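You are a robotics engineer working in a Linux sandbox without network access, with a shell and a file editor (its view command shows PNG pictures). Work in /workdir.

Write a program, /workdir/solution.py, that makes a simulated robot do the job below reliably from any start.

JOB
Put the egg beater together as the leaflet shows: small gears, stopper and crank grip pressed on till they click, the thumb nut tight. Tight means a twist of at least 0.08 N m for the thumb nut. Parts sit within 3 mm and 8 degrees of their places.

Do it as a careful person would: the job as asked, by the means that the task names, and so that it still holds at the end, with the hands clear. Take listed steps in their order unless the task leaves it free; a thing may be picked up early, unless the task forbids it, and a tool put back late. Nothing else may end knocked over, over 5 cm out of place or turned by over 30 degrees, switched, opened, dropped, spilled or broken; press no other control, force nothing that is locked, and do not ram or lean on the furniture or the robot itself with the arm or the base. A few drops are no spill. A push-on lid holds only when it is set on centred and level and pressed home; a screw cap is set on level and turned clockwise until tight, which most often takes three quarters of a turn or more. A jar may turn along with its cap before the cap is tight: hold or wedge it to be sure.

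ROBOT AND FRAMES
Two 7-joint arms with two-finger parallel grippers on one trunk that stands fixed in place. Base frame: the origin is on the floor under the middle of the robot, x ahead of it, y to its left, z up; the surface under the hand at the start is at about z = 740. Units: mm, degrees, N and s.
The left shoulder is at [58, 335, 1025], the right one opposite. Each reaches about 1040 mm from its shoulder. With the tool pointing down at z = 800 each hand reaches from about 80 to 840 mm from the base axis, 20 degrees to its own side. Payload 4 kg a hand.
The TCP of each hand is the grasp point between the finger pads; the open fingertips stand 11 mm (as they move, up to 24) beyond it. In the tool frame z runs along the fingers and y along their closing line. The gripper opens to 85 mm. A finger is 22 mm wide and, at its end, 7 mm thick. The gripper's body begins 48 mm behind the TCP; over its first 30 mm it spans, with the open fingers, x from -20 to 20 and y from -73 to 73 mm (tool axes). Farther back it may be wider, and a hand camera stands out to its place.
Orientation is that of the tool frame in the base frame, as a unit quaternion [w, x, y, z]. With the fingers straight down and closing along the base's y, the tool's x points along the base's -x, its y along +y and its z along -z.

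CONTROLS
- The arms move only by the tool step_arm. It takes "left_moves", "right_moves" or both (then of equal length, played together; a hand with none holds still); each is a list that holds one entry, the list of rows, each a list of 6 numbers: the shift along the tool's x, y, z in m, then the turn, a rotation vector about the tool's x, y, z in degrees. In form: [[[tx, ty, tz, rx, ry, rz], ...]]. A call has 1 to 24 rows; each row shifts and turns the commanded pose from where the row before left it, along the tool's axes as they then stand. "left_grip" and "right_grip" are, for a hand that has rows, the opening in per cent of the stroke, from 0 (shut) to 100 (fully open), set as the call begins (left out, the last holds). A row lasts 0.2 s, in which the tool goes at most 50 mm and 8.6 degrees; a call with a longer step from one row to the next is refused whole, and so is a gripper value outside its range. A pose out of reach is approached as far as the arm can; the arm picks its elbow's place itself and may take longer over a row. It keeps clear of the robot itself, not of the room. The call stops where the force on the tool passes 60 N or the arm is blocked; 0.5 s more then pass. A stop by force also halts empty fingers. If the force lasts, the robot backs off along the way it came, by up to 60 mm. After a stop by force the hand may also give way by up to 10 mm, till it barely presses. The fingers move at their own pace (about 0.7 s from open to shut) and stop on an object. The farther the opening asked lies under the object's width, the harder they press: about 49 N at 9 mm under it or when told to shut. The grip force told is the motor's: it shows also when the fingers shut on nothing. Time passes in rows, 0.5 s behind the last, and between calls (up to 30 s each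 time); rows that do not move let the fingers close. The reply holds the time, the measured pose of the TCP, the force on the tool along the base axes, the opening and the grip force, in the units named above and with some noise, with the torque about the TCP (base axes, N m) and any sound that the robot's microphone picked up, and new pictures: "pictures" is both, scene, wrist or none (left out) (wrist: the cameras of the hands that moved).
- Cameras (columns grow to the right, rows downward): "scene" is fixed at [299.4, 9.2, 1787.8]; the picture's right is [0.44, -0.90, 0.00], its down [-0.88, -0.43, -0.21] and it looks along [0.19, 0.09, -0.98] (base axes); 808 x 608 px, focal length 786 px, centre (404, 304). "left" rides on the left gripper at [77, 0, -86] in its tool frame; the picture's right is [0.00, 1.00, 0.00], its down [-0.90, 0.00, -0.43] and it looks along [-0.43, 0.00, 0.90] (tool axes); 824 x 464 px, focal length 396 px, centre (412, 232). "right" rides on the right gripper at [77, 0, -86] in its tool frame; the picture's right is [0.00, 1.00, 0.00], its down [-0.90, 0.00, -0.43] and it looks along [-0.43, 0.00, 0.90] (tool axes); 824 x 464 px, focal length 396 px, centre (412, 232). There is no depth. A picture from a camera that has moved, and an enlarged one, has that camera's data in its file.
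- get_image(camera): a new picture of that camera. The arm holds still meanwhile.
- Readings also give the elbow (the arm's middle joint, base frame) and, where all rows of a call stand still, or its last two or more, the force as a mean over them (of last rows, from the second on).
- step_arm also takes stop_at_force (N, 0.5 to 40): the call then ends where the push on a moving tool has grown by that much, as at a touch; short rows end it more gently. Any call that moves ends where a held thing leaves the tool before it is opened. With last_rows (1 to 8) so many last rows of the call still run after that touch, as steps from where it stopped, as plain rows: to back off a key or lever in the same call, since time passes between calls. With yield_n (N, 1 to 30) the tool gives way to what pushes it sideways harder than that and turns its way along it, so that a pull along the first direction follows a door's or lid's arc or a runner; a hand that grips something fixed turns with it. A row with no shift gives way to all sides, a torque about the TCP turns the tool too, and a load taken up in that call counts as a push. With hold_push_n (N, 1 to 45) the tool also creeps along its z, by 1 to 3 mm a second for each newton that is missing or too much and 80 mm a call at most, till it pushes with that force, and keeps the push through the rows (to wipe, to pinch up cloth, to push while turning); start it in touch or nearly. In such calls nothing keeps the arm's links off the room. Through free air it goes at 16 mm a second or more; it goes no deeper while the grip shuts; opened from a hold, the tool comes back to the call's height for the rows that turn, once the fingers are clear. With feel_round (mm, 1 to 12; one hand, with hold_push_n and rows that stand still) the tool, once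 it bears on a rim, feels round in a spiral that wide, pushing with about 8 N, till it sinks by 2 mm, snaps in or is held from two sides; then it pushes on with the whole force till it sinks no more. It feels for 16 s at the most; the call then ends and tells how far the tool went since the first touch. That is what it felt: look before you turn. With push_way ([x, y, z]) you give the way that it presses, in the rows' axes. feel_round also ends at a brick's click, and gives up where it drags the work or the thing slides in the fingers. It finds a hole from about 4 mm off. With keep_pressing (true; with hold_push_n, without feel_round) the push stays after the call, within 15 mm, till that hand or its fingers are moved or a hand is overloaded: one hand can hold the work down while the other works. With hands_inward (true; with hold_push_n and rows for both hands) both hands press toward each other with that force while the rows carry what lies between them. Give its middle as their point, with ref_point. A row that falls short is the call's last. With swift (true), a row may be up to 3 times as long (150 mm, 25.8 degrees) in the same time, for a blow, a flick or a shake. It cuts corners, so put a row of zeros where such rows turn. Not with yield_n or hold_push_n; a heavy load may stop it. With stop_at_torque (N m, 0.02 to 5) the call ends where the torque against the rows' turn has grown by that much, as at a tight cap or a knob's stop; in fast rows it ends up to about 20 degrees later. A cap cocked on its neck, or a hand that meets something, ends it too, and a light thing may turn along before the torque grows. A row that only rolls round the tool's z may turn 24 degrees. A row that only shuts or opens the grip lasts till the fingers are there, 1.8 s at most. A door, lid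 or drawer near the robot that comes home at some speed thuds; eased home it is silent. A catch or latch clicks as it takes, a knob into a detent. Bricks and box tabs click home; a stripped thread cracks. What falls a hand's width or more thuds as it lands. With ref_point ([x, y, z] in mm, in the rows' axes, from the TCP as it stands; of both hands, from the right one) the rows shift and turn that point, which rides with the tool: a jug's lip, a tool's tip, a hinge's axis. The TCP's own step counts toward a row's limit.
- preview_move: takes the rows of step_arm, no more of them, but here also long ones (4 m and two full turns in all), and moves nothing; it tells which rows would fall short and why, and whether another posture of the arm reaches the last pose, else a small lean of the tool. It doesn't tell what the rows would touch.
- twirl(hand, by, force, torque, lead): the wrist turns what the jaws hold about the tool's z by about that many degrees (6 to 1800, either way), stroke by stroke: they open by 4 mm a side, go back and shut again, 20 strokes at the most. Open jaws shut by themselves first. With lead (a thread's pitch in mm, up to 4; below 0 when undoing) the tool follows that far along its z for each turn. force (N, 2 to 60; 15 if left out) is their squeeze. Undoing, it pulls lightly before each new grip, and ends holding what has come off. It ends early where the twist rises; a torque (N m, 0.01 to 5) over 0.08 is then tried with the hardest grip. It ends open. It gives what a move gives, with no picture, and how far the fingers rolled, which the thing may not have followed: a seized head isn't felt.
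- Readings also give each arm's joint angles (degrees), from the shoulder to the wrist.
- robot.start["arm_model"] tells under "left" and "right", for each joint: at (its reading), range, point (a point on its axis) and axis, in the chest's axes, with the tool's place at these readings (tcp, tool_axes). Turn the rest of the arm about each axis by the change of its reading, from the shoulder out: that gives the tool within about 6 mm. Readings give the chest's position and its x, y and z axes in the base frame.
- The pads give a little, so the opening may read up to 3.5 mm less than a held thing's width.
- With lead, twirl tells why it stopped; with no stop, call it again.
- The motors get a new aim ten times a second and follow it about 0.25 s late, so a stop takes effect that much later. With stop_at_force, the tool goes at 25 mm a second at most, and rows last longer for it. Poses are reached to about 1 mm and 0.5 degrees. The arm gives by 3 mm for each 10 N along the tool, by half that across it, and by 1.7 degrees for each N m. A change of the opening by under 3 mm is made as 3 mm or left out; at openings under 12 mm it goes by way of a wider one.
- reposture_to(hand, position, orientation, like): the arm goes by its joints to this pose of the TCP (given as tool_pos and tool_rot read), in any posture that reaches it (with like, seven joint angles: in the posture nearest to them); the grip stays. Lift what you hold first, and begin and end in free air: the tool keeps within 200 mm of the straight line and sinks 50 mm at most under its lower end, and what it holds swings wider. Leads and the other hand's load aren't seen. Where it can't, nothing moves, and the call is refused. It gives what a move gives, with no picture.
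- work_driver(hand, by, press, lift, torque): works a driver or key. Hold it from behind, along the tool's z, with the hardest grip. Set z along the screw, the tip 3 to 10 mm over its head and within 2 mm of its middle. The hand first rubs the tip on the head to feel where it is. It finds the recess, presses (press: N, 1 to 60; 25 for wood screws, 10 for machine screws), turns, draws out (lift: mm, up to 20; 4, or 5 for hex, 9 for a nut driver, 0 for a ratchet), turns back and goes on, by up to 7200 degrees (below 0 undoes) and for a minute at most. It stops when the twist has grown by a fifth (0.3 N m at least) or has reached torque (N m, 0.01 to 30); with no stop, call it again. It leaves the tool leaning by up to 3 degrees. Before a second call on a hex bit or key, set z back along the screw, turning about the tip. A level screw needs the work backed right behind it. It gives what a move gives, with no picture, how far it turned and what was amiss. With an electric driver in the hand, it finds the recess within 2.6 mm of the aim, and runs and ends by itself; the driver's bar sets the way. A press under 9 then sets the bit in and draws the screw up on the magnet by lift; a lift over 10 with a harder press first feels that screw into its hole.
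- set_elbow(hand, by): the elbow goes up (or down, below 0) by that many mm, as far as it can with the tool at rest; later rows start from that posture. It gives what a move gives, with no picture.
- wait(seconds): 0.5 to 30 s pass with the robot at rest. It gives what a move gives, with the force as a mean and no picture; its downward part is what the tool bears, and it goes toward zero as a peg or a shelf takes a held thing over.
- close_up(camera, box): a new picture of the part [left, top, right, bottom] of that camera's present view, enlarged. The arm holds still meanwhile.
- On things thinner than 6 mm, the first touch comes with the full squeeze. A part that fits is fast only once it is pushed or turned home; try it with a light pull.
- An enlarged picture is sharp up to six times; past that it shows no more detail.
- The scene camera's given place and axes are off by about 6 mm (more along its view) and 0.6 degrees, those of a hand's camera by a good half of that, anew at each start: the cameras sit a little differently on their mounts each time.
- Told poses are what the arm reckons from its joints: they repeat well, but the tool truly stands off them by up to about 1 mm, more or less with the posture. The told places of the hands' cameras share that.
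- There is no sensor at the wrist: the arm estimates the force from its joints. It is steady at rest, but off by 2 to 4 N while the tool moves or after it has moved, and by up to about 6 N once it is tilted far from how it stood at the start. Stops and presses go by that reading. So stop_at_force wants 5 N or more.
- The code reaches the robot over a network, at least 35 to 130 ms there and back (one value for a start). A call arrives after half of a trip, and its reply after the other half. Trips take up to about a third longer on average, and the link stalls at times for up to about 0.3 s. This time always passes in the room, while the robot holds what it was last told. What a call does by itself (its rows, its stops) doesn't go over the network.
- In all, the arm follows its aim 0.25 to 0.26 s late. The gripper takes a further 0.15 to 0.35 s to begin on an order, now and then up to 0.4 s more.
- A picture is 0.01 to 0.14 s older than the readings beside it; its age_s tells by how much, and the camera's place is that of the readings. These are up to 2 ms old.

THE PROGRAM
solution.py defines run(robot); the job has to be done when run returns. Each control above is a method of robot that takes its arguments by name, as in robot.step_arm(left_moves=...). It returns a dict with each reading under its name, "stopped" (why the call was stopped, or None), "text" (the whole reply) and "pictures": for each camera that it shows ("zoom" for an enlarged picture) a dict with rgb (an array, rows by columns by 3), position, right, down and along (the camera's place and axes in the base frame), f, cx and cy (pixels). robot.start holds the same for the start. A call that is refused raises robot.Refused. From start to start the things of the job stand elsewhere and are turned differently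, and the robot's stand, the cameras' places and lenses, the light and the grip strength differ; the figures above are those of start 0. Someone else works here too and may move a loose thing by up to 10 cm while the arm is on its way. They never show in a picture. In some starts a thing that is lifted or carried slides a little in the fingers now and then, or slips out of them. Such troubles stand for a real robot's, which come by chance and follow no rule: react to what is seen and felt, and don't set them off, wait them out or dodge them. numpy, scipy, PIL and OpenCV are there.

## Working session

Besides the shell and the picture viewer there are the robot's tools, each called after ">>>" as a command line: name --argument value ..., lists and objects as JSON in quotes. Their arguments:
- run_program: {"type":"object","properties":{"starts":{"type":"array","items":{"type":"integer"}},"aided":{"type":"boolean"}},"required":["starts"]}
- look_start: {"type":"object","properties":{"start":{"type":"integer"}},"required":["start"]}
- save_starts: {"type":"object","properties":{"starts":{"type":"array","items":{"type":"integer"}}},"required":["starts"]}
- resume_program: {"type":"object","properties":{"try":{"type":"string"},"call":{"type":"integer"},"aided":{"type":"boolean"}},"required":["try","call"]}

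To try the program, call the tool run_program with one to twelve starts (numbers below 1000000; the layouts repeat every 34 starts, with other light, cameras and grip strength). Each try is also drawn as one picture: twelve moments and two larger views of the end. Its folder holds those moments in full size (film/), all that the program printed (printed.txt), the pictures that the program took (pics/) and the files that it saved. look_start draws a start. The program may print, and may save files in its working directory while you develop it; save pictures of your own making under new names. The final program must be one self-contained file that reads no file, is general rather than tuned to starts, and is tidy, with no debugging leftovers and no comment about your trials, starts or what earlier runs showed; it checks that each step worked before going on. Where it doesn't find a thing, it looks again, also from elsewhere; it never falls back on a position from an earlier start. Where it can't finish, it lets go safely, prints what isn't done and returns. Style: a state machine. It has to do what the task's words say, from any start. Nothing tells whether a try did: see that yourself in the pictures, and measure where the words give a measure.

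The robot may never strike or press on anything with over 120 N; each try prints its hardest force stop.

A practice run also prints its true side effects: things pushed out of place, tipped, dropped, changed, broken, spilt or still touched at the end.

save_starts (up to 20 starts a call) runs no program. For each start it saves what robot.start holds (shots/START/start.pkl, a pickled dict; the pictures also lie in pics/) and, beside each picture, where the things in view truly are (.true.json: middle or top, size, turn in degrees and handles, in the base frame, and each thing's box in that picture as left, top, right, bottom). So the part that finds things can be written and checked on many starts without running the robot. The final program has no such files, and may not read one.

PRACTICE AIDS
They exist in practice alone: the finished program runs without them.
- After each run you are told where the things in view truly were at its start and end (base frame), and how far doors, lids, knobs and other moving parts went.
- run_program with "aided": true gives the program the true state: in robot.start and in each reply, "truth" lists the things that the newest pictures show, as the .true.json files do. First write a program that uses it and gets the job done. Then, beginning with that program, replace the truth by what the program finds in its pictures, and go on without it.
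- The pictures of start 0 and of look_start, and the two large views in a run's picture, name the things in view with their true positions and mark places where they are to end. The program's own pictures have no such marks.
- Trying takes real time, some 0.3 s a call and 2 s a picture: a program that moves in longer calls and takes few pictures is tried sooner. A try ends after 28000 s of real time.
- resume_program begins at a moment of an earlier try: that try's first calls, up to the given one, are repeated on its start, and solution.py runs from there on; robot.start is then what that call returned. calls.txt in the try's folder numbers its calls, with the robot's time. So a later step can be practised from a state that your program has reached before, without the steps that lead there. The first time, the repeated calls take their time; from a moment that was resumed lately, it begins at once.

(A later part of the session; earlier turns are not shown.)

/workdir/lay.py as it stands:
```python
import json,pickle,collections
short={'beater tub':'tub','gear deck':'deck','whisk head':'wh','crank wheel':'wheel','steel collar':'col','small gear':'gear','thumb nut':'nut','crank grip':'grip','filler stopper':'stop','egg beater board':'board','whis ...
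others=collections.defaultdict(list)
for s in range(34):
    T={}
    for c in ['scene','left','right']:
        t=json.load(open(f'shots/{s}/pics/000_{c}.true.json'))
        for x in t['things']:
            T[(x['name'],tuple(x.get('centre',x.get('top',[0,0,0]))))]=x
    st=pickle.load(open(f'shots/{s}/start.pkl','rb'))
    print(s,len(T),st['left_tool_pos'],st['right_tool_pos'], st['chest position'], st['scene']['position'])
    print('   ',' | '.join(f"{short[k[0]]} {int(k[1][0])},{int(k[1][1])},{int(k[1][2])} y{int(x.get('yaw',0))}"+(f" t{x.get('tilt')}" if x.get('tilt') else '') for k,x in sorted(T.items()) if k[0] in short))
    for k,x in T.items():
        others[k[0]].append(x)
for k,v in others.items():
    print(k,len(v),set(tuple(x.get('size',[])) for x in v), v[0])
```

```bash
cd /workdir; sed -i "s/st\['scene'\]/st['pictures']['scene']/" lay.py; python3 lay.py
```

```text
0 13 [504.6, 203.9, 1021.7] [429.2, -165.9, 1102.9] [-0.1, 0.1, 1024.7] [ 299.4    9.2 1787.8]
    tub 529,-38,788 y-92 | grip 323,171,754 y139 t69 | wheel 379,58,764 y28 | board 499,-37,744 y-92 | stop 338,-221,757 y-103 | deck 594,241,774 y-143 | gear 343,-57,754 y85 | gear 658,-154,754 y-179 | col 420,-25,751 y99 | nut 361,266,756 y154 | wh 449,-182,767 y39 t79 | wh 624,5,767 y-88 t79 | stand 592,-275,782 y-92
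1 15 [531.8, 112.6, 1011.2] [454.8, -296.9, 1027.2] [-0.2, 0.1, 1024.7] [  19.6 -141.3 2019.8]
    tub 503,-15,788 y-85 | grip 599,-241,758 y-94 t85 | wheel 406,201,764 y110 | board 526,-109,744 y-91 | stop 367,-127,757 y160 | deck 547,215,774 y-83 | gear 652,-95,754 y171 | gear 693,-269,754 y152 | col 359,-267,751 y176 | nut 659,-170,756 y82 | wh 486,-212,767 y56 t79 | wh 519,-351,767 y-58 t79 | stand 624,-345,782 y-91
2 14 [390.1, 243.8, 1104.9] [509.0, -190.7, 1008.3] [-0.1, -0.1, 1024.8] [ 329.8   11.2 1823.4]
    tub 656,30,788 y174 | grip 570,-280,758 y-129 t85 | wheel 402,353,764 y-48 | board 558,76,744 y-87 | stop 532,60,757 y-130 | deck 636,276,774 y33 | gear 401,-42,754 y-139 | gear 696,-275,754 y86 | col 598,414,751 y67 | nut 500,-79,756 y-106 | wh 472,-251,767 y-179 t79 | wh 594,-60,767 y-151 t79 | stand 670,-154,782 y-87
3 15 [452.0, 84.6, 1055.9] [455.9, -296.1, 1035.3] [0.0, 0.0, 1025.0] [ 148.7 -203.1 1728.8]
    tub 540,-92,788 y-90 | grip 508,36,758 y74 t86 | wheel 469,234,764 y16 | board 510,-92,744 y-90 | stop 636,-118,757 y-156 | deck 615,192,774 y-81 | gear 494,-387,754 y97 | gear 636,-53,754 y-49 | col 372,82,751 y147 | nut 351,-145,756 y98 | wh 354,-224,767 y-174 t79 | wh 475,-259,767 y80 t79 | stand 608,-328,782 y-90
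4 14 [440.5, 132.8, 1106.4] [484.8, -246.0, 1010.1] [-0.2, 0.1, 1024.8] [ 245.6   11.3 1892.5]
    tub 609,-35,788 y-57 | grip 433,-159,758 y115 t86 | wheel 420,296,764 y11 | board 568,-16,744 y-91 | stop 752,-43,752 y89 t90 | deck 594,334,774 y-86 | gear 436,-27,754 y75 | gear 454,-89,754 y102 | col 732,45,751 y-95 | nut 478,79,756 y-16 | wh 475,-305,767 y-77 t79 | wh 856,-353,776 y128 t150 | stand 663,-253,782 y-91
5 13 [436.8, 143.8, 1082.4] [440.1, -132.1, 1048.5] [0.0, -0.2, 1024.7] [  72.5  711.  1455.8]
    tub 454,125,788 y-178 | grip 635,-8,758 y107 t85 | wheel 309,202,761 y-98 t17 | board 493,100,744 y-91 | stop 676,-70,752 y89 t90 | deck 589,399,774 y-121 | gear 573,-22,754 y141 | gear 621,141,754 y-106 | col 494,263,751 y-122 | nut 450,-68,756 y-87 | wh 508,-176,767 y-75 t79 | wh 610,-249,786 y-113 t24 | stand 590,-136,782 y-91
6 14 [427.4, 168.9, 1083.1] [493.1, -229.3, 1049.9] [0.1, -0.1, 1024.8] [ 275.2  -50.  1875.5]
    tub 526,-33,788 y87 | grip 450,155,758 y89 t86 | wheel 564,116,764 y-160 | board 516,-50,744 y-92 | stop 452,-173,757 y60 | deck 580,271,774 y-94 | gear 353,-47,754 y-72 | gear 656,-123,754 y99 | col 658,35,751 y33 | nut 341,21,754 y11 t26 | wh 637,-91,767 y-35 t79 | wh 723,-300,759 y61 t79 | stand 609,-287,782 y-92
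7 13 [430.0, 163.8, 1079.3] [509.3, -189.0, 1030.1] [0.1, 0.0, 1024.8] [ 199.8 -131.4 1757.8]
    tub 580,-1,788 y-92 | grip 490,-128,758 y158 t86 | wheel 510,307,764 y-157 | board 550,0,744 y-92 | stop 454,-305,757 y-2 | deck 673,294,774 y-108 | gear 499,67,754 y-89 | gear 596,-352,754 y-117 | col 388,146,751 y-159 | nut 399,-165,756 y-71 | wh 749,-130,763 y76 t89 | wh 791,88,759 y-148 t79 | stand 641,-239,782 y-92
8 13 [502.5, 207.5, 1031.6] [422.7, -179.7, 1072.6] [0.1, 0.1, 1024.8] [ 151.9    3.1 1840.3]
    tub 606,165,788 y164 | grip 575,-69,758 y175 t86 | wheel 392,311,764 y-18 | board 509,48,744 y-90 | stop 541,-128,757 y81 | deck 601,375,774 y8 | gear 352,-228,754 y-36 | gear 624,35,754 y-126 | col 473,167,751 y-115 | nut 665,-16,756 y-85 | wh 428,-55,767 y43 t79 | wh 465,-179,767 y66 t79 | stand 609,-187,782 y-90
9 14 [516.0, 172.4, 1005.2] [436.1, -147.1, 1098.9] [-0.1, 0.0, 1024.8] [ 215.3   91.3 1789.3]
    tub 525,30,788 y-21 | grip 544,-200,758 y-108 t86 | wheel 376,308,764 y68 | board 501,60,744 y-88 | stop 377,-63,757 y-30 | deck 605,349,774 y-174 | gear 391,83,754 y-49 | gear 400,-132,754 y-85 | col 593,240,751 y138 | nut 322,-112,752 y92 t18 | wh 506,-253,767 y-135 t79 | wh 708,-51,761 y115 t84 | stand 608,-172,782 y-88
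10 15 [503.9, 203.0, 1014.9] [512.6, -181.0, 1027.5] [0.1, 0.1, 1024.8] [ 303.7  -62.8 1757.7]
    tub 425,-56,788 y-74 | grip 275,163,754 y-151 t69 | wheel 472,124,764 y-9 | board 459,113,744 y-91 | stop 291,-16,757 y58 | deck 562,289,774 y-171 | gear 621,-192,754 y-13 | gear 625,40,754 y-111 | col 332,259,751 y46 | nut 400,285,756 y55 | wh 516,-235,785 y-143 t25 | wh 564,142,767 y-131 t79 | stand 554,-123,782 y-91
11 14 [447.0, 108.3, 1110.8] [480.8, -404.2, 1036.8] [0.1, 0.2, 1024.9] [ 233.8 -182.1 1786.3]
    tub 746,-98,788 y-89 | grip 551,-288,758 y-81 t86 | wheel 526,204,764 y-31 | board 605,-91,744 y-89 | stop 416,34,749 y-21 | deck 699,89,774 y94 | gear 744,-453,754 y-25 | gear 785,-338,752 y-169 t28 | col 641,-145,751 y79 | nut 564,-344,756 y21 | wh 505,-246,767 y114 t79 | wh 578,-87,767 y-122 t79 | stand 709,-324,782 y-89
12 14 [503.0, 204.1, 1045.6] [415.2, -198.0, 1075.4] [0.2, -0.1, 1024.7] [ 346.5   58.9 1801.2]
    tub 578,-44,788 y-90 | grip 487,-32,758 y108 t86 | wheel 507,284,764 y5 | board 548,-44,744 y-90 | stop 691,-117,757 y152 | deck 656,147,774 y-4 | gear 495,-246,754 y-13 | gear 498,-302,754 y-133 | col 401,207,751 y156 | nut 367,101,753 y118 t21 | wh 435,-150,767 y96 t79 | wh 749,-48,759 y-47 t79 | stand 649,-279,782 y-90
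13 13 [465.7, 281.1, 1015.8] [440.7, -131.1, 1100.4] [-0.0, 0.0, 1024.9] [ 108.4    5.7 1837.8]
    tub 544,117,788 y89 | grip 494,-139,758 y-46 t86 | wheel 427,242,764 y-70 | board 559,66,744 y-90 | stop 455,-215,757 y146 | deck 640,325,774 y-54 | gear 385,106,753 y173 t34 | gear 692,132,754 y-55 | col 445,101,751 y25 | nut 720,78,756 y-125 | wh 735,-325,759 y-38 t79 | wh 750,-144,765 y-99 t94 | stand 657,-170,782 y-90
14 14 [543.5, -4.4, 1086.0] [409.4, -358.1, 1093.4] [-0.1, -0.1, 1024.9] [ 286.3 -295.  1796.7]
    tub 576,-186,788 y-88 | grip 397,-205,758 y115 t86 | wheel 437,51,764 y90 | board 546,-187,744 y-88 | stop 440,-450,757 y94 | deck 639,88,774 y-71 | gear 469,-154,754 y-126 | gear 514,-19,754 y-168 | col 436,-379,751 y64 | nut 523,-315,756 y95 | wh 723,-294,763 y46 t88 | wh 766,-450,759 y42 t79 | stand 653,-419,782 y-88
15 13 [463.3, 283.9, 1063.0] [444.8, -115.9, 1074.5] [-0.1, -0.2, 1024.8] [ 304.4  183.4 1735.4]
    tub 584,109,788 y-84 | grip 364,178,750 y103 t86 | wheel 487,408,764 y-5 | board 565,50,744 y-91 | stop 437,35,760 y-65 t90 | deck 631,346,774 y-78 | gear 479,-209,754 y-154 | gear 730,-156,754 y-127 | col 692,82,751 y128 | nut 714,174,756 y163 | wh 517,-109,767 y-86 t79 | wh 520,-19,767 y5 t79 | stand 663,-186,782 y-91
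16 13 [538.3, 70.5, 1092.4] [464.1, -364.9, 1092.3] [-0.0, 0.0, 1024.9] [ 275.6  -39.9 1726.2]
    tub 645,-129,788 y-89 | grip 540,-63,758 y-33 t86 | wheel 468,97,764 y33 | board 615,-130,744 y-89 | stop 522,-225,757 y-49 | deck 729,165,774 y-91 | gear 605,21,754 y-163 | gear 635,-451,754 y-124 | col 605,120,751 y-105 | nut 558,-400,756 y52 | wh 742,-194,767 y-127 t79 | wh 829,-327,776 y72 t139 | stand 719,-363,782 y-89
17 14 [439.4, 138.0, 1109.3] [445.1, -312.9, 1068.9] [-0.0, 0.1, 1024.7] [  85.6 -220.4 2098.9]
    tub 461,-40,788 y-2 | grip 642,78,758 y19 t86 | wheel 371,260,764 y-76 | board 495,9,744 y-91 | stop 423,-255,757 y-88 | deck 552,264,774 y-71 | gear 335,44,754 y120 | gear 509,-282,754 y36 | col 425,345,751 y-98 | nut 386,-130,756 y25 | wh 651,-241,768 y-84 t69 | wh 664,-5,763 y52 t88 | stand 593,-227,782 y-91
18 14 [536.7, 84.9, 1013.8] [485.0, -397.6, 1007.5] [-0.1, -0.1, 1024.9] [ 379.2 -157.8 1890.1]
    tub 500,43,788 y-19 | grip 728,-91,758 y54 t86 | wheel 466,228,764 y151 | board 602,-62,744 y-88 | stop 417,-324,752 y-88 t90 | deck 704,156,774 y72 | gear 493,-141,754 y-70 | gear 518,-201,754 y59 | col 740,-51,751 y-84 | nut 613,-322,756 y161 | wh 482,-294,767 y65 t79 | wh 790,-468,759 y-32 t79 | stand 709,-294,782 y-88
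19 14 [452.6, 78.9, 1074.6] [475.8, -263.7, 1065.6] [0.0, 0.0, 1024.9] [ 172.9 -411.9 2109.7]
    tub 514,2,788 y35 | grip 446,-218,758 y-105 t86 | wheel 394,277,764 y-23 | board 534,-13,744 y-90 | stop 680,-364,757 y-65 | deck 643,318,773 y-7 t5 | gear 425,-262,754 y-76 | gear 651,19,754 y-157 | col 490,181,751 y49 | nut 673,105,756 y130 | wh 370,-188,763 y-51 t88 | wh 526,-285,767 y-109 t79 | stand 634,-248,782 y-90
20 16 [375.6, 31.4, 1058.6] [460.5, -497.7, 1026.8] [0.1, -0.0, 1024.7] [ 337.7  -30.5 1851.8]
    tub 650,-134,788 y-57 | grip 546,-4,758 y175 t86 | wheel 464,-19,764 y-162 | board 560,-110,744 y-90 | stop 524,-351,757 y79 | deck 654,164,774 y51 | gear 379,-92,751 y-77 t22 | gear 507,-175,754 y91 | col 513,253,751 y-178 | nut 469,-407,756 y144 | wh 524,-437,767 y-67 t79 | wh 766,-375,759 y-43 t79 | stand 661,-345,782 y-90
21 15 [488.8, 237.3, 1020.0] [514.5, -174.9, 1011.6] [-0.1, 0.0, 1024.7] [ 178.9   52.8 1735.5]
    tub 586,26,788 y170 | grip 406,75,758 y87 t86 | wheel 489,207,764 y-89 | board 516,-39,744 y-91 | stop 545,-217,757 y73 | deck 607,194,774 y-91 | gear 373,-257,754 y-138 | gear 424,-346,754 y72 | col 375,212,751 y-131 | nut 344,120,754 y-147 t27 | wh 408,-122,767 y140 t79 | wh 448,-18,767 y79 t79 | stand 611,-276,782 y-91
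22 14 [425.3, 173.4, 1084.6] [493.4, -228.9, 1021.8] [0.1, -0.1, 1024.8] [ 198.5 -238.6 2161. ]
    tub 641,41,788 y-88 | grip 510,-98,758 y97 t86 | wheel 472,377,764 y124 | board 611,40,744 y-88 | stop 459,-164,757 y20 | deck 638,377,774 y-1 | gear 749,-329,752 y162 t30 | gear 764,-76,754 y139 | col 439,5,750 y-31 t35 | nut 510,110,756 y-115 | wh 651,-416,759 y40 t79 | wh 748,97,767 y37 t79 | stand 717,-192,782 y-88
23 15 [437.3, 141.0, 1078.9] [481.1, -253.5, 1026.9] [-0.0, -0.1, 1024.9] [ 212.4  -92.8 1807.2]
    tub 483,48,788 y87 | grip 575,138,758 y92 t86 | wheel 361,200,764 y-74 | board 505,60,744 y-90 | stop 316,19,749 y164 | deck 603,266,774 y25 | gear 327,-155,751 y-100 t25 | gear 402,-246,754 y1 | col 631,126,751 y-54 | nut 465,-212,756 y93 | wh 379,-191,767 y-31 t79 | wh 688,-263,763 y-114 t88 | stand 605,-175,782 y-90
24 13 [422.8, 181.2, 1098.7] [421.5, -183.2, 1079.8] [-0.1, -0.0, 1024.7] [ 193.3 -113.8 1786.1]
    tub 543,-3,788 y-140 | grip 346,-201,758 y-180 t86 | wheel 388,363,764 y144 | board 514,31,744 y-91 | stop 363,48,757 y-178 | deck 582,268,774 y179 | gear 356,-51,754 y131 | gear 626,-326,754 y-35 | col 686,-34,750 y-18 t37 | nut 406,227,756 y-17 | wh 474,-117,767 y178 t79 | wh 550,-310,767 y70 t79 | stand 609,-206,782 y-91
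25 15 [531.5, 111.6, 1010.5] [445.7, -310.5, 1101.7] [-0.1, -0.0, 1025.0] [ 219.  -226.  1836.2]
    tub 544,-89,788 y-91 | grip 472,80,758 y-160 t86 | wheel 479,171,764 y-47 | board 514,-88,744 y-91 | stop 694,-302,751 y-30 t39 | deck 605,145,774 y-91 | gear 600,-207,754 y153 | gear 691,-88,752 y37 t27 | col 347,-245,751 y112 | nut 340,-7,754 y121 t29 | wh 524,-261,767 y115 t79 | wh 527,-460,763 y-41 t88 | stand 609,-325,782 y-91
26 13 [453.6, 74.0, 1080.4] [432.8, -328.6, 1061.9] [0.1, 0.1, 1024.6] [ 415.2 -195.6 1738.3]
    tub 589,-135,788 y-87 | grip 666,-170,758 y139 t86 | wheel 408,115,764 y-146 | board 559,-137,744 y-87 | stop 378,-327,749 y162 | deck 641,139,774 y21 | gear 646,-17,754 y176 | gear 712,-168,754 y9 | col 548,-21,751 y-107 | nut 469,-80,756 y-70 | wh 484,-322,767 y53 t79 | wh 666,-261,767 y103 t79 | stand 671,-366,782 y-87
27 14 [426.8, 170.2, 1104.9] [495.4, -223.9, 1024.1] [-0.0, 0.0, 1024.9] [ 398.9  -36.2 1748.7]
    tub 626,-63,788 y87 | grip 408,-209,750 y-158 t85 | wheel 476,268,764 y-172 | board 610,-43,744 y-90 | stop 496,-199,757 y83 | deck 661,256,774 y20 | gear 463,74,754 y-86 | gear 760,9,754 y-140 | col 418,-16,743 y154 | nut 588,126,756 y91 | wh 624,-282,767 y-107 t79 | wh 777,-93,765 y-145 t74 | stand 710,-278,782 y-90
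28 14 [448.3, 102.5, 1104.4] [546.3, -405.5, 1008.5] [0.2, -0.0, 1024.6] [ 236.7   67.2 2141.5]
    tub 692,-30,788 y-87 | grip 609,-234,758 y-11 t86 | wheel 417,134,764 y-92 | board 560,-110,744 y-89 | stop 744,-200,750 y-85 t10 | deck 658,153,774 y-6 | gear 404,-185,754 y164 | gear 690,-479,752 y-123 t31 | col 484,-232,751 y-119 | nut 562,-64,756 y120 | wh 496,-376,767 y117 t79 | wh 554,-244,767 y148 t79 | stand 666,-342,782 y-89
29 15 [481.5, 252.0, 1038.7] [523.4, -145.3, 1020.6] [-0.1, 0.1, 1024.8] [ 107.2   45.1 1701.6]
    tub 523,54,788 y-91 | grip 360,94,758 y-179 t86 | wheel 315,313,761 y101 t14 | board 493,55,744 y-91 | stop 608,95,757 y98 | deck 587,272,774 y9 | gear 315,15,751 y-18 t27 | gear 661,-167,753 y-54 t38 | col 341,-112,751 y9 | nut 693,3,748 y-180 | wh 366,-50,767 y-10 t79 | wh 397,-232,767 y-71 t79 | stand 587,-182,782 y-91
30 13 [450.9, 90.1, 1063.2] [460.6, -288.7, 1106.3] [0.1, 0.2, 1024.6] [ 330.1  -73.  1778.8]
    tub 478,22,788 y65 | grip 702,33,758 y11 t86 | wheel 505,286,764 y-30 | board 557,-29,744 y-93 | stop 429,-162,757 y-122 | deck 666,252,774 y96 | gear 518,-298,754 y24 | gear 695,-99,754 y37 | col 729,97,751 y-61 | nut 449,-322,756 y-6 | wh 412,-240,767 y-109 t79 | wh 616,-373,786 y-126 t3 | stand 645,-269,782 y-93
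31 15 [432.7, 156.2, 1111.5] [495.8, -222.6, 1062.2] [-0.0, -0.1, 1024.9] [ 191.6 -145.  1725.4]
    tub 429,54,788 y-91 | grip 598,-28,750 y-38 t85 | wheel 332,218,764 y166 | board 399,55,744 y-91 | stop 315,-39,757 y179 | deck 508,281,774 y99 | gear 261,-7,754 y64 | gear 520,18,754 y-152 | col 245,51,751 y161 | nut 366,-220,756 y65 | wh 526,-78,786 y-3 t4 | wh 560,-200,765 y-139 t74 | stand 495,-182,782 y-91
32 13 [444.3, 117.8, 1071.3] [415.8, -195.6, 1071.2] [0.0, 0.0, 1024.8] [ 354.6  -53.1 1810.5]
    tub 593,-41,788 y-175 | grip 458,47,758 y146 t86 | wheel 523,128,764 y-87 | board 554,-105,744 y-89 | stop 449,-206,757 y-149 | deck 678,139,774 y-95 | gear 381,-208,753 y-104 t34 | gear 731,-311,753 y164 t38 | col 607,-203,751 y66 | nut 368,-24,748 y-114 | wh 561,-235,767 y139 t79 | wh 751,-146,764 y78 t91 | stand 657,-338,782 y-89
33 13 [443.2, 122.2, 1038.0] [472.1, -270.2, 1021.7] [0.2, -0.2, 1024.7] [ 318.5 -759.5 1406.9]
    tub 599,-82,788 y-91 | grip 481,-184,758 y154 t86 | wheel 467,238,764 y-117 | board 569,-82,744 y-91 | stop 588,-319,757 y107 | deck 656,203,774 y-68 | gear 406,-62,754 y-80 | gear 742,-363,752 y60 t32 | col 687,-118,751 y-52 | nut 509,-113,756 y-73 | wh 481,-296,767 y-167 t79 | wh 740,-105,763 y63 t88 | stand 667,-318,782 y-91
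beater tub 34 {(170.0, 110.0, 80.0)} {'name': 'beater tub', 'centre': [529.0, -38.0, 788.0], 'size': [170.0, 110.0, 80.0], 'yaw': -92.0, 'tilt': 0, 'foot_top_z': [748.0, 828.0], 'box': [447, 165, 628, 284]}
gear deck 34 {(174.0, 120.0, 53.0)} {'name': 'gear deck', 'centre': [594.0, 241.0, 774.0], 'size': [174.0, 120.0, 53.0], 'yaw': -143.0, 'tilt': 0, 'foot_top_z': [748.0, 800.0], 'box': [661, 177, 804, 326]}
whisk head 68 {(48.0, 48.0, 78.0)} {'name': 'whisk head', 'centre': [624.0, 5.0, 767.0], 'size': [48.0, 48.0, 78.0], 'yaw': -88.0, 'tilt': 79, 'foot_top_z': [727.0, 808.0], 'box': [528, 256, 574, 310]}
crank wheel 34 {(95.0, 59.0, 33.0)} {'name': 'crank wheel', 'centre': [379.0, 58.0, 764.0], 'size': [95.0, 59.0, 33.0], 'yaw': 28.0, 'tilt': 0, 'foot_top_z': [748.0, 781.0], 'box': [588, 25, 656, 122]}
steel collar 34 {(26.0, 26.0, 7.0)} {'name': 'steel collar', 'centre': [420.0, -25.0, 751.0], 'size': [26.0, 26.0, 7.0], 'yaw': 99.0, 'tilt': 0, 'foot_top_z': [748.0, 755.0], 'box': [529, 105, 554, 131]}
small gear 68 {(27.0, 27.0, 12.0)} {'name': 'small gear', 'centre': [658.0, -154.0, 754.0], 'size': [27.0, 27.0, 12.0], 'yaw': -179.0, 'tilt': 0, 'foot_top_z': [748.0, 760.0], 'box': [410, 289, 434, 314]}
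thumb nut 34 {(30.0, 30.0, 16.0)} {'name': 'thumb nut', 'centre': [361.0, 266.0, 756.0], 'size': [30.0, 30.0, 16.0], 'yaw': 154.0, 'tilt': 0, 'foot_top_z': [748.0, 764.0], 'box': [814, 46, 824, 73]}
crank grip 34 {(23.0, 23.0, 34.0)} {'name': 'crank grip', 'centre': [323.0, 171.0, 754.0], 'size': [23.0, 23.0, 34.0], 'yaw': 139.0, 'tilt': 69, 'foot_top_z': [734.0, 775.0], 'box': [741, 0, 774, 37]}
filler stopper 34 {(24.0, 24.0, 18.0)} {'name': 'filler stopper', 'centre': [338.0, -221.0, 757.0], 'size': [24.0, 24.0, 18.0], 'yaw': -103.0, 'tilt': 0, 'foot_top_z': [748.0, 766.0], 'box': [343, 21, 369, 48]}
egg beater board 34 {(735.0, 340.0, 8.0)} {'name': 'egg beater board', 'centre': [499.0, -37.0, 744.0], 'size': [735.0, 340.0, 8.0], 'yaw': -92.0, 'tilt': 0, 'foot_top_z': [740.0, 748.0], 'box': [181, 14, 824, 309]}
whisk stand 34 {(160.0, 68.0, 69.0)} {'name': 'whisk stand', 'centre': [592.0, -275.0, 782.0], 'size': [160.0, 68.0, 69.0], 'yaw': -92.0, 'tilt': 0, 'foot_top_z': [748.0, 817.0], 'box': [241, 231, 390, 308]}
egg beater leaflet 12 {(420.0, 193.0, 265.0)} {'name': 'egg beater leaflet', 'centre': [854.0, -83.0, 873.0], 'size': [420.0, 193.0, 265.0], 'yaw': -97.0, 'tilt': 0, 'foot_top_z': [740.0, 1005.0], 'box': [409, 363, 784, 464]}
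egg carrier 2 {(149.0, 149.0, 60.0)} {'name': 'egg carrier', 'centre': [575.0, 475.0, 770.0], 'size': [149.0, 149.0, 60.0], 'yaw': -90.0, 'tilt': 0, 'foot_top_z': [740.0, 800.0]}
red napkin 16 {()} {'name': 'red napkin', 'centre': [606.0, -472.0, 756.0], 'corners': [[502.0, -501.0, 756.0], [716.0, -562.0, 741.0], [738.0, -477.0, 765.0], [573.0, -373.0, 743.0]], 'top_z': 809.0, 'own_corners': [[567.0, -500.0, 741.0], [511.0, -435.0, 741.0], [587.0, -376.0, 750.0], [716.0, -562.0, 741.0]], 'lies_open': 0.27, 'box': [14, 132, 226, 351]}
egg bread half 2 {(93.0, 49.0, 17.0)} {'name': 'egg bread half', 'centre': [430.0, -815.0, 748.0], 'size': [93.0, 49.0, 17.0], 'yaw': -86.0, 'tilt': 0, 'foot_top_z': [740.0, 757.0], 'box': [0, 70, 113, 137]}
```

```bash
cd /workdir; mkdir -p dev; cat > solution.py <<'E'
import numpy as np
from scipy.spatial.transform import Rotation as Rot
from PIL import Image
def q2R(q): return Rot.from_quat([q[1],q[2],q[3],q[0]]).as_matrix()
def run(robot):
    st=robot.start
    print(st.keys())
    r=robot.close_up(camera='scene',box=[420,0,808,260])
    print(r['text']); print({k:(v if k!='rgb' else v.shape) for k,v in r['pictures']['zoom'].items()})
    for box in ([430,0,570,105],[530,0,670,105],[620,20,760,125],[690,50,808,140],[430,30,570,135],[510,50,650,155],[570,90,710,195],[640,110,780,215],[500,110,640,215],[590,150,730,255],[430,60,540,150]):
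        r=robot.close_up(camera='scene',box=box)
    print(r['text'])
E
```

```text
(no output)
```

>>> run_program --starts '[0]' --aided true

```text
start 0: the program ran to its end; ended at 2 s after 12 calls; force stops 0; side effects: none; picture: runs/003_start0/film.png
truly, at the start (base frame, mm): beater tub middle [529.0, -38.0, 788.0], turned -92.0 degrees; gear deck middle [594.0, 241.0, 774.0], turned -143.0 degrees; whisk head middle [624.0, 5.0, 767.0], turned -88.0 degrees; whisk head middle [449.0, -182.0, 767.0], turned 39.0 degrees; crank wheel middle [379.0, 58.0, 764.0], turned 28.0 degrees; steel collar middle [420.0, -25.0, 751.0], turned 99.0 degrees; small gear middle [658.0, -154.0, 754.0], turned -179.0 degrees; small gear middle [343.0, -57.0, 754.0], turned 85.0 degrees; thumb nut middle [361.0, 266.0, 756.0], turned 154.0 degrees; crank grip middle [323.0, 171.0, 754.0], turned 139.0 degrees; filler stopper middle [338.0, -221.0, 757.0], turned -103.0 degrees; egg beater board middle [499.0, -37.0, 744.0], turned -92.0 degrees; whisk stand middle [592.0, -275.0, 782.0], turned -92.0 degrees
truly, at the end (base frame, mm): beater tub middle [529.0, -38.0, 788.0], turned -92.0 degrees; gear deck middle [594.0, 241.0, 774.0], turned -143.0 degrees; whisk head middle [624.0, 5.0, 767.0], turned -88.0 degrees; whisk head middle [449.0, -182.0, 767.0], turned 39.0 degrees; crank wheel middle [379.0, 58.0, 764.0], turned 28.0 degrees; steel collar middle [420.0, -25.0, 751.0], turned 99.0 degrees; small gear middle [658.0, -154.0, 754.0], turned -179.0 degrees; small gear middle [343.0, -57.0, 754.0], turned 85.0 degrees; thumb nut middle [361.0, 266.0, 756.0], turned 154.0 degrees; crank grip middle [323.0, 171.0, 754.0], turned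 139.0 degrees; filler stopper middle [338.0, -221.0, 757.0], turned -103.0 degrees; egg beater board middle [499.0, -37.0, 744.0], turned -92.0 degrees; whisk stand middle [592.0, -275.0, 782.0], turned -92.0 degrees
dict_keys(['stopped', 'text', 'time', 'left_tool_pos', 'left_tool_rot', 'left_contact_force', 'left_moment', 'left_finger_gap', 'left_grasp_force', 'left_joint angles', 'left_elbow', 'right_tool_pos', 'right_tool_rot', 'right_contact_force', 'right_moment', 'right_finger_gap', 'right_grasp_force', 'right_joint angles', 'right_elbow', 'chest position', 'chest axes', 'truth', 'pictures', 'arm_model'])
2.08 times; it has an f, cx and cy of its own
{'position': array([ 299.4,    9.2, 1787.8]), 'right': array([ 0.4426, -0.8967,  0.    ]), 'down': array([-0.8761, -0.4324, -0.2131]), 'along': array([ 0.1911,  0.0943, -0.977 ]), 'f': 1636.2, 'cx': -33.3, 'cy': 633.1, 'age_s': 0.069, 'rgb': (608, 808, 3)}
6.76 times; it has an f, cx and cy of its own
```

>>> look_start --start 4

```text
time: 0.0
left_tool_pos: [440.5, 132.8, 1106.4]
left_tool_rot: [0.001, -0.001, 1.0, -0.001]
left_contact_force: [0.0, 0.0, 0.0]
left_moment: [0.0, 0.0, 0.0]
left_finger_gap: 85.1
left_grasp_force: 0.2
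left_joint angles: [3.8, 19.0, -34.5, 75.9, 10.6, 88.2, 142.9]
left_elbow: [193.0, 327.9, 1423.9]
right_tool_pos: [484.8, -246.0, 1010.1]
right_tool_rot: [0.001, -0.002, 1.0, -0.001]
right_contact_force: [0.0, 0.0, 0.0]
right_moment: [0.0, 0.0, 0.0]
right_finger_gap: 85.1
right_grasp_force: 0.1
right_joint angles: [-29.9, 33.9, -68.0, 89.0, 31.9, 78.7, 139.2]
right_elbow: [254.0, -453.0, 1377.1]
chest position: [-0.2, 0.1, 1024.8]
chest axes: [[1.0, 0.0004, 0.0], [-0.0004, 1.0, 0.0], [0.0, 0.0, 1.0]]
pictures: runs/004_start4/pics/000_scene.png, runs/004_start4/pics/000_right.png, runs/004_start4/pics/000_left.png
```

```bash
cd /workdir; ls -R runs/003_start0; cat runs/003_start0/calls.txt
```

```text
runs/003_start0:
calls.txt
film
film.png
pics
printed.txt
solution.py

runs/003_start0/film:
00_0s.png
01_0s.png
02_0s.png
03_0s.png
04_0s.png
05_0s.png
06_2s.png
07_2s.png
08_2s.png
09_2s.png
10_2s.png
11_2s.png

runs/003_start0/pics:
000_left.json
000_left.png
000_right.json
000_right.png
000_scene.json
000_scene.png
001_zoom.json
001_zoom.png
002_zoom.json
002_zoom.png
003_zoom.json
003_zoom.png
004_zoom.json
004_zoom.png
005_zoom.json
005_zoom.png
006_zoom.json
006_zoom.png
007_zoom.json
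007_zoom.png
008_zoom.json
008_zoom.png
009_zoom.json
009_zoom.png
010_zoom.json
010_zoom.png
011_zoom.json
011_zoom.png
012_zoom.json
012_zoom.png
1 0.1 s close_up
2 0.2 s close_up
3 0.4 s close_up
4 0.5 s close_up
5 0.6 s close_up
6 0.8 s close_up
7 0.9 s close_up
8 1.0 s close_up
9 1.1 s close_up
10 1.3 s close_up
11 1.4 s close_up
12 1.6 s close_up
```

View /workdir/runs/004_start4/pics/000_scene.png

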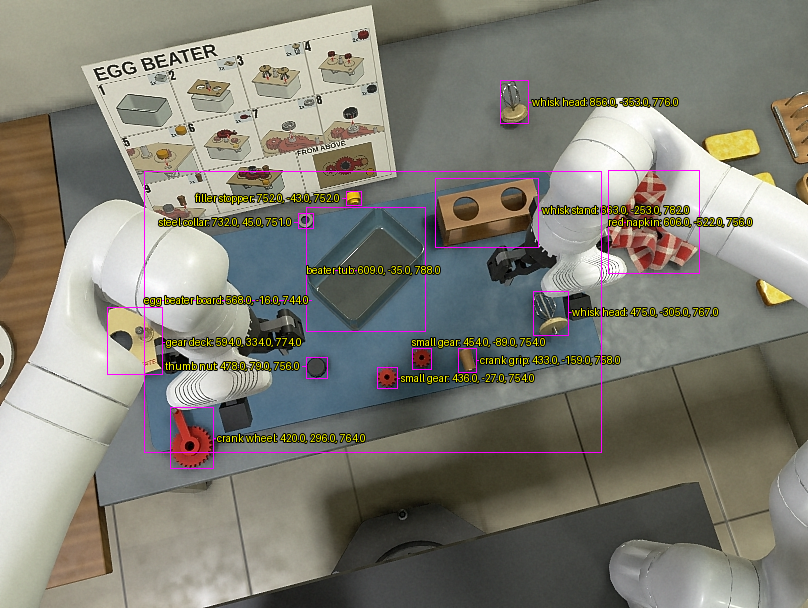

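```bash
cd /workdir; python3 -c "
from PIL import Image
P='runs/003_start0/pics/%03d_zoom.png'
for k,ids in enumerate([[2,3,4,5],[6,7,8,9],[10,11,12,1]]):
    W=Image.new('RGB',(808*2,608*2))
    for i,j in enumerate(ids):
        W.paste(Image.open(P%j),((i%2)*808,(i//2)*608))
    W.save(f'v/m{k}.png')
"
```

```text
(no output)
```

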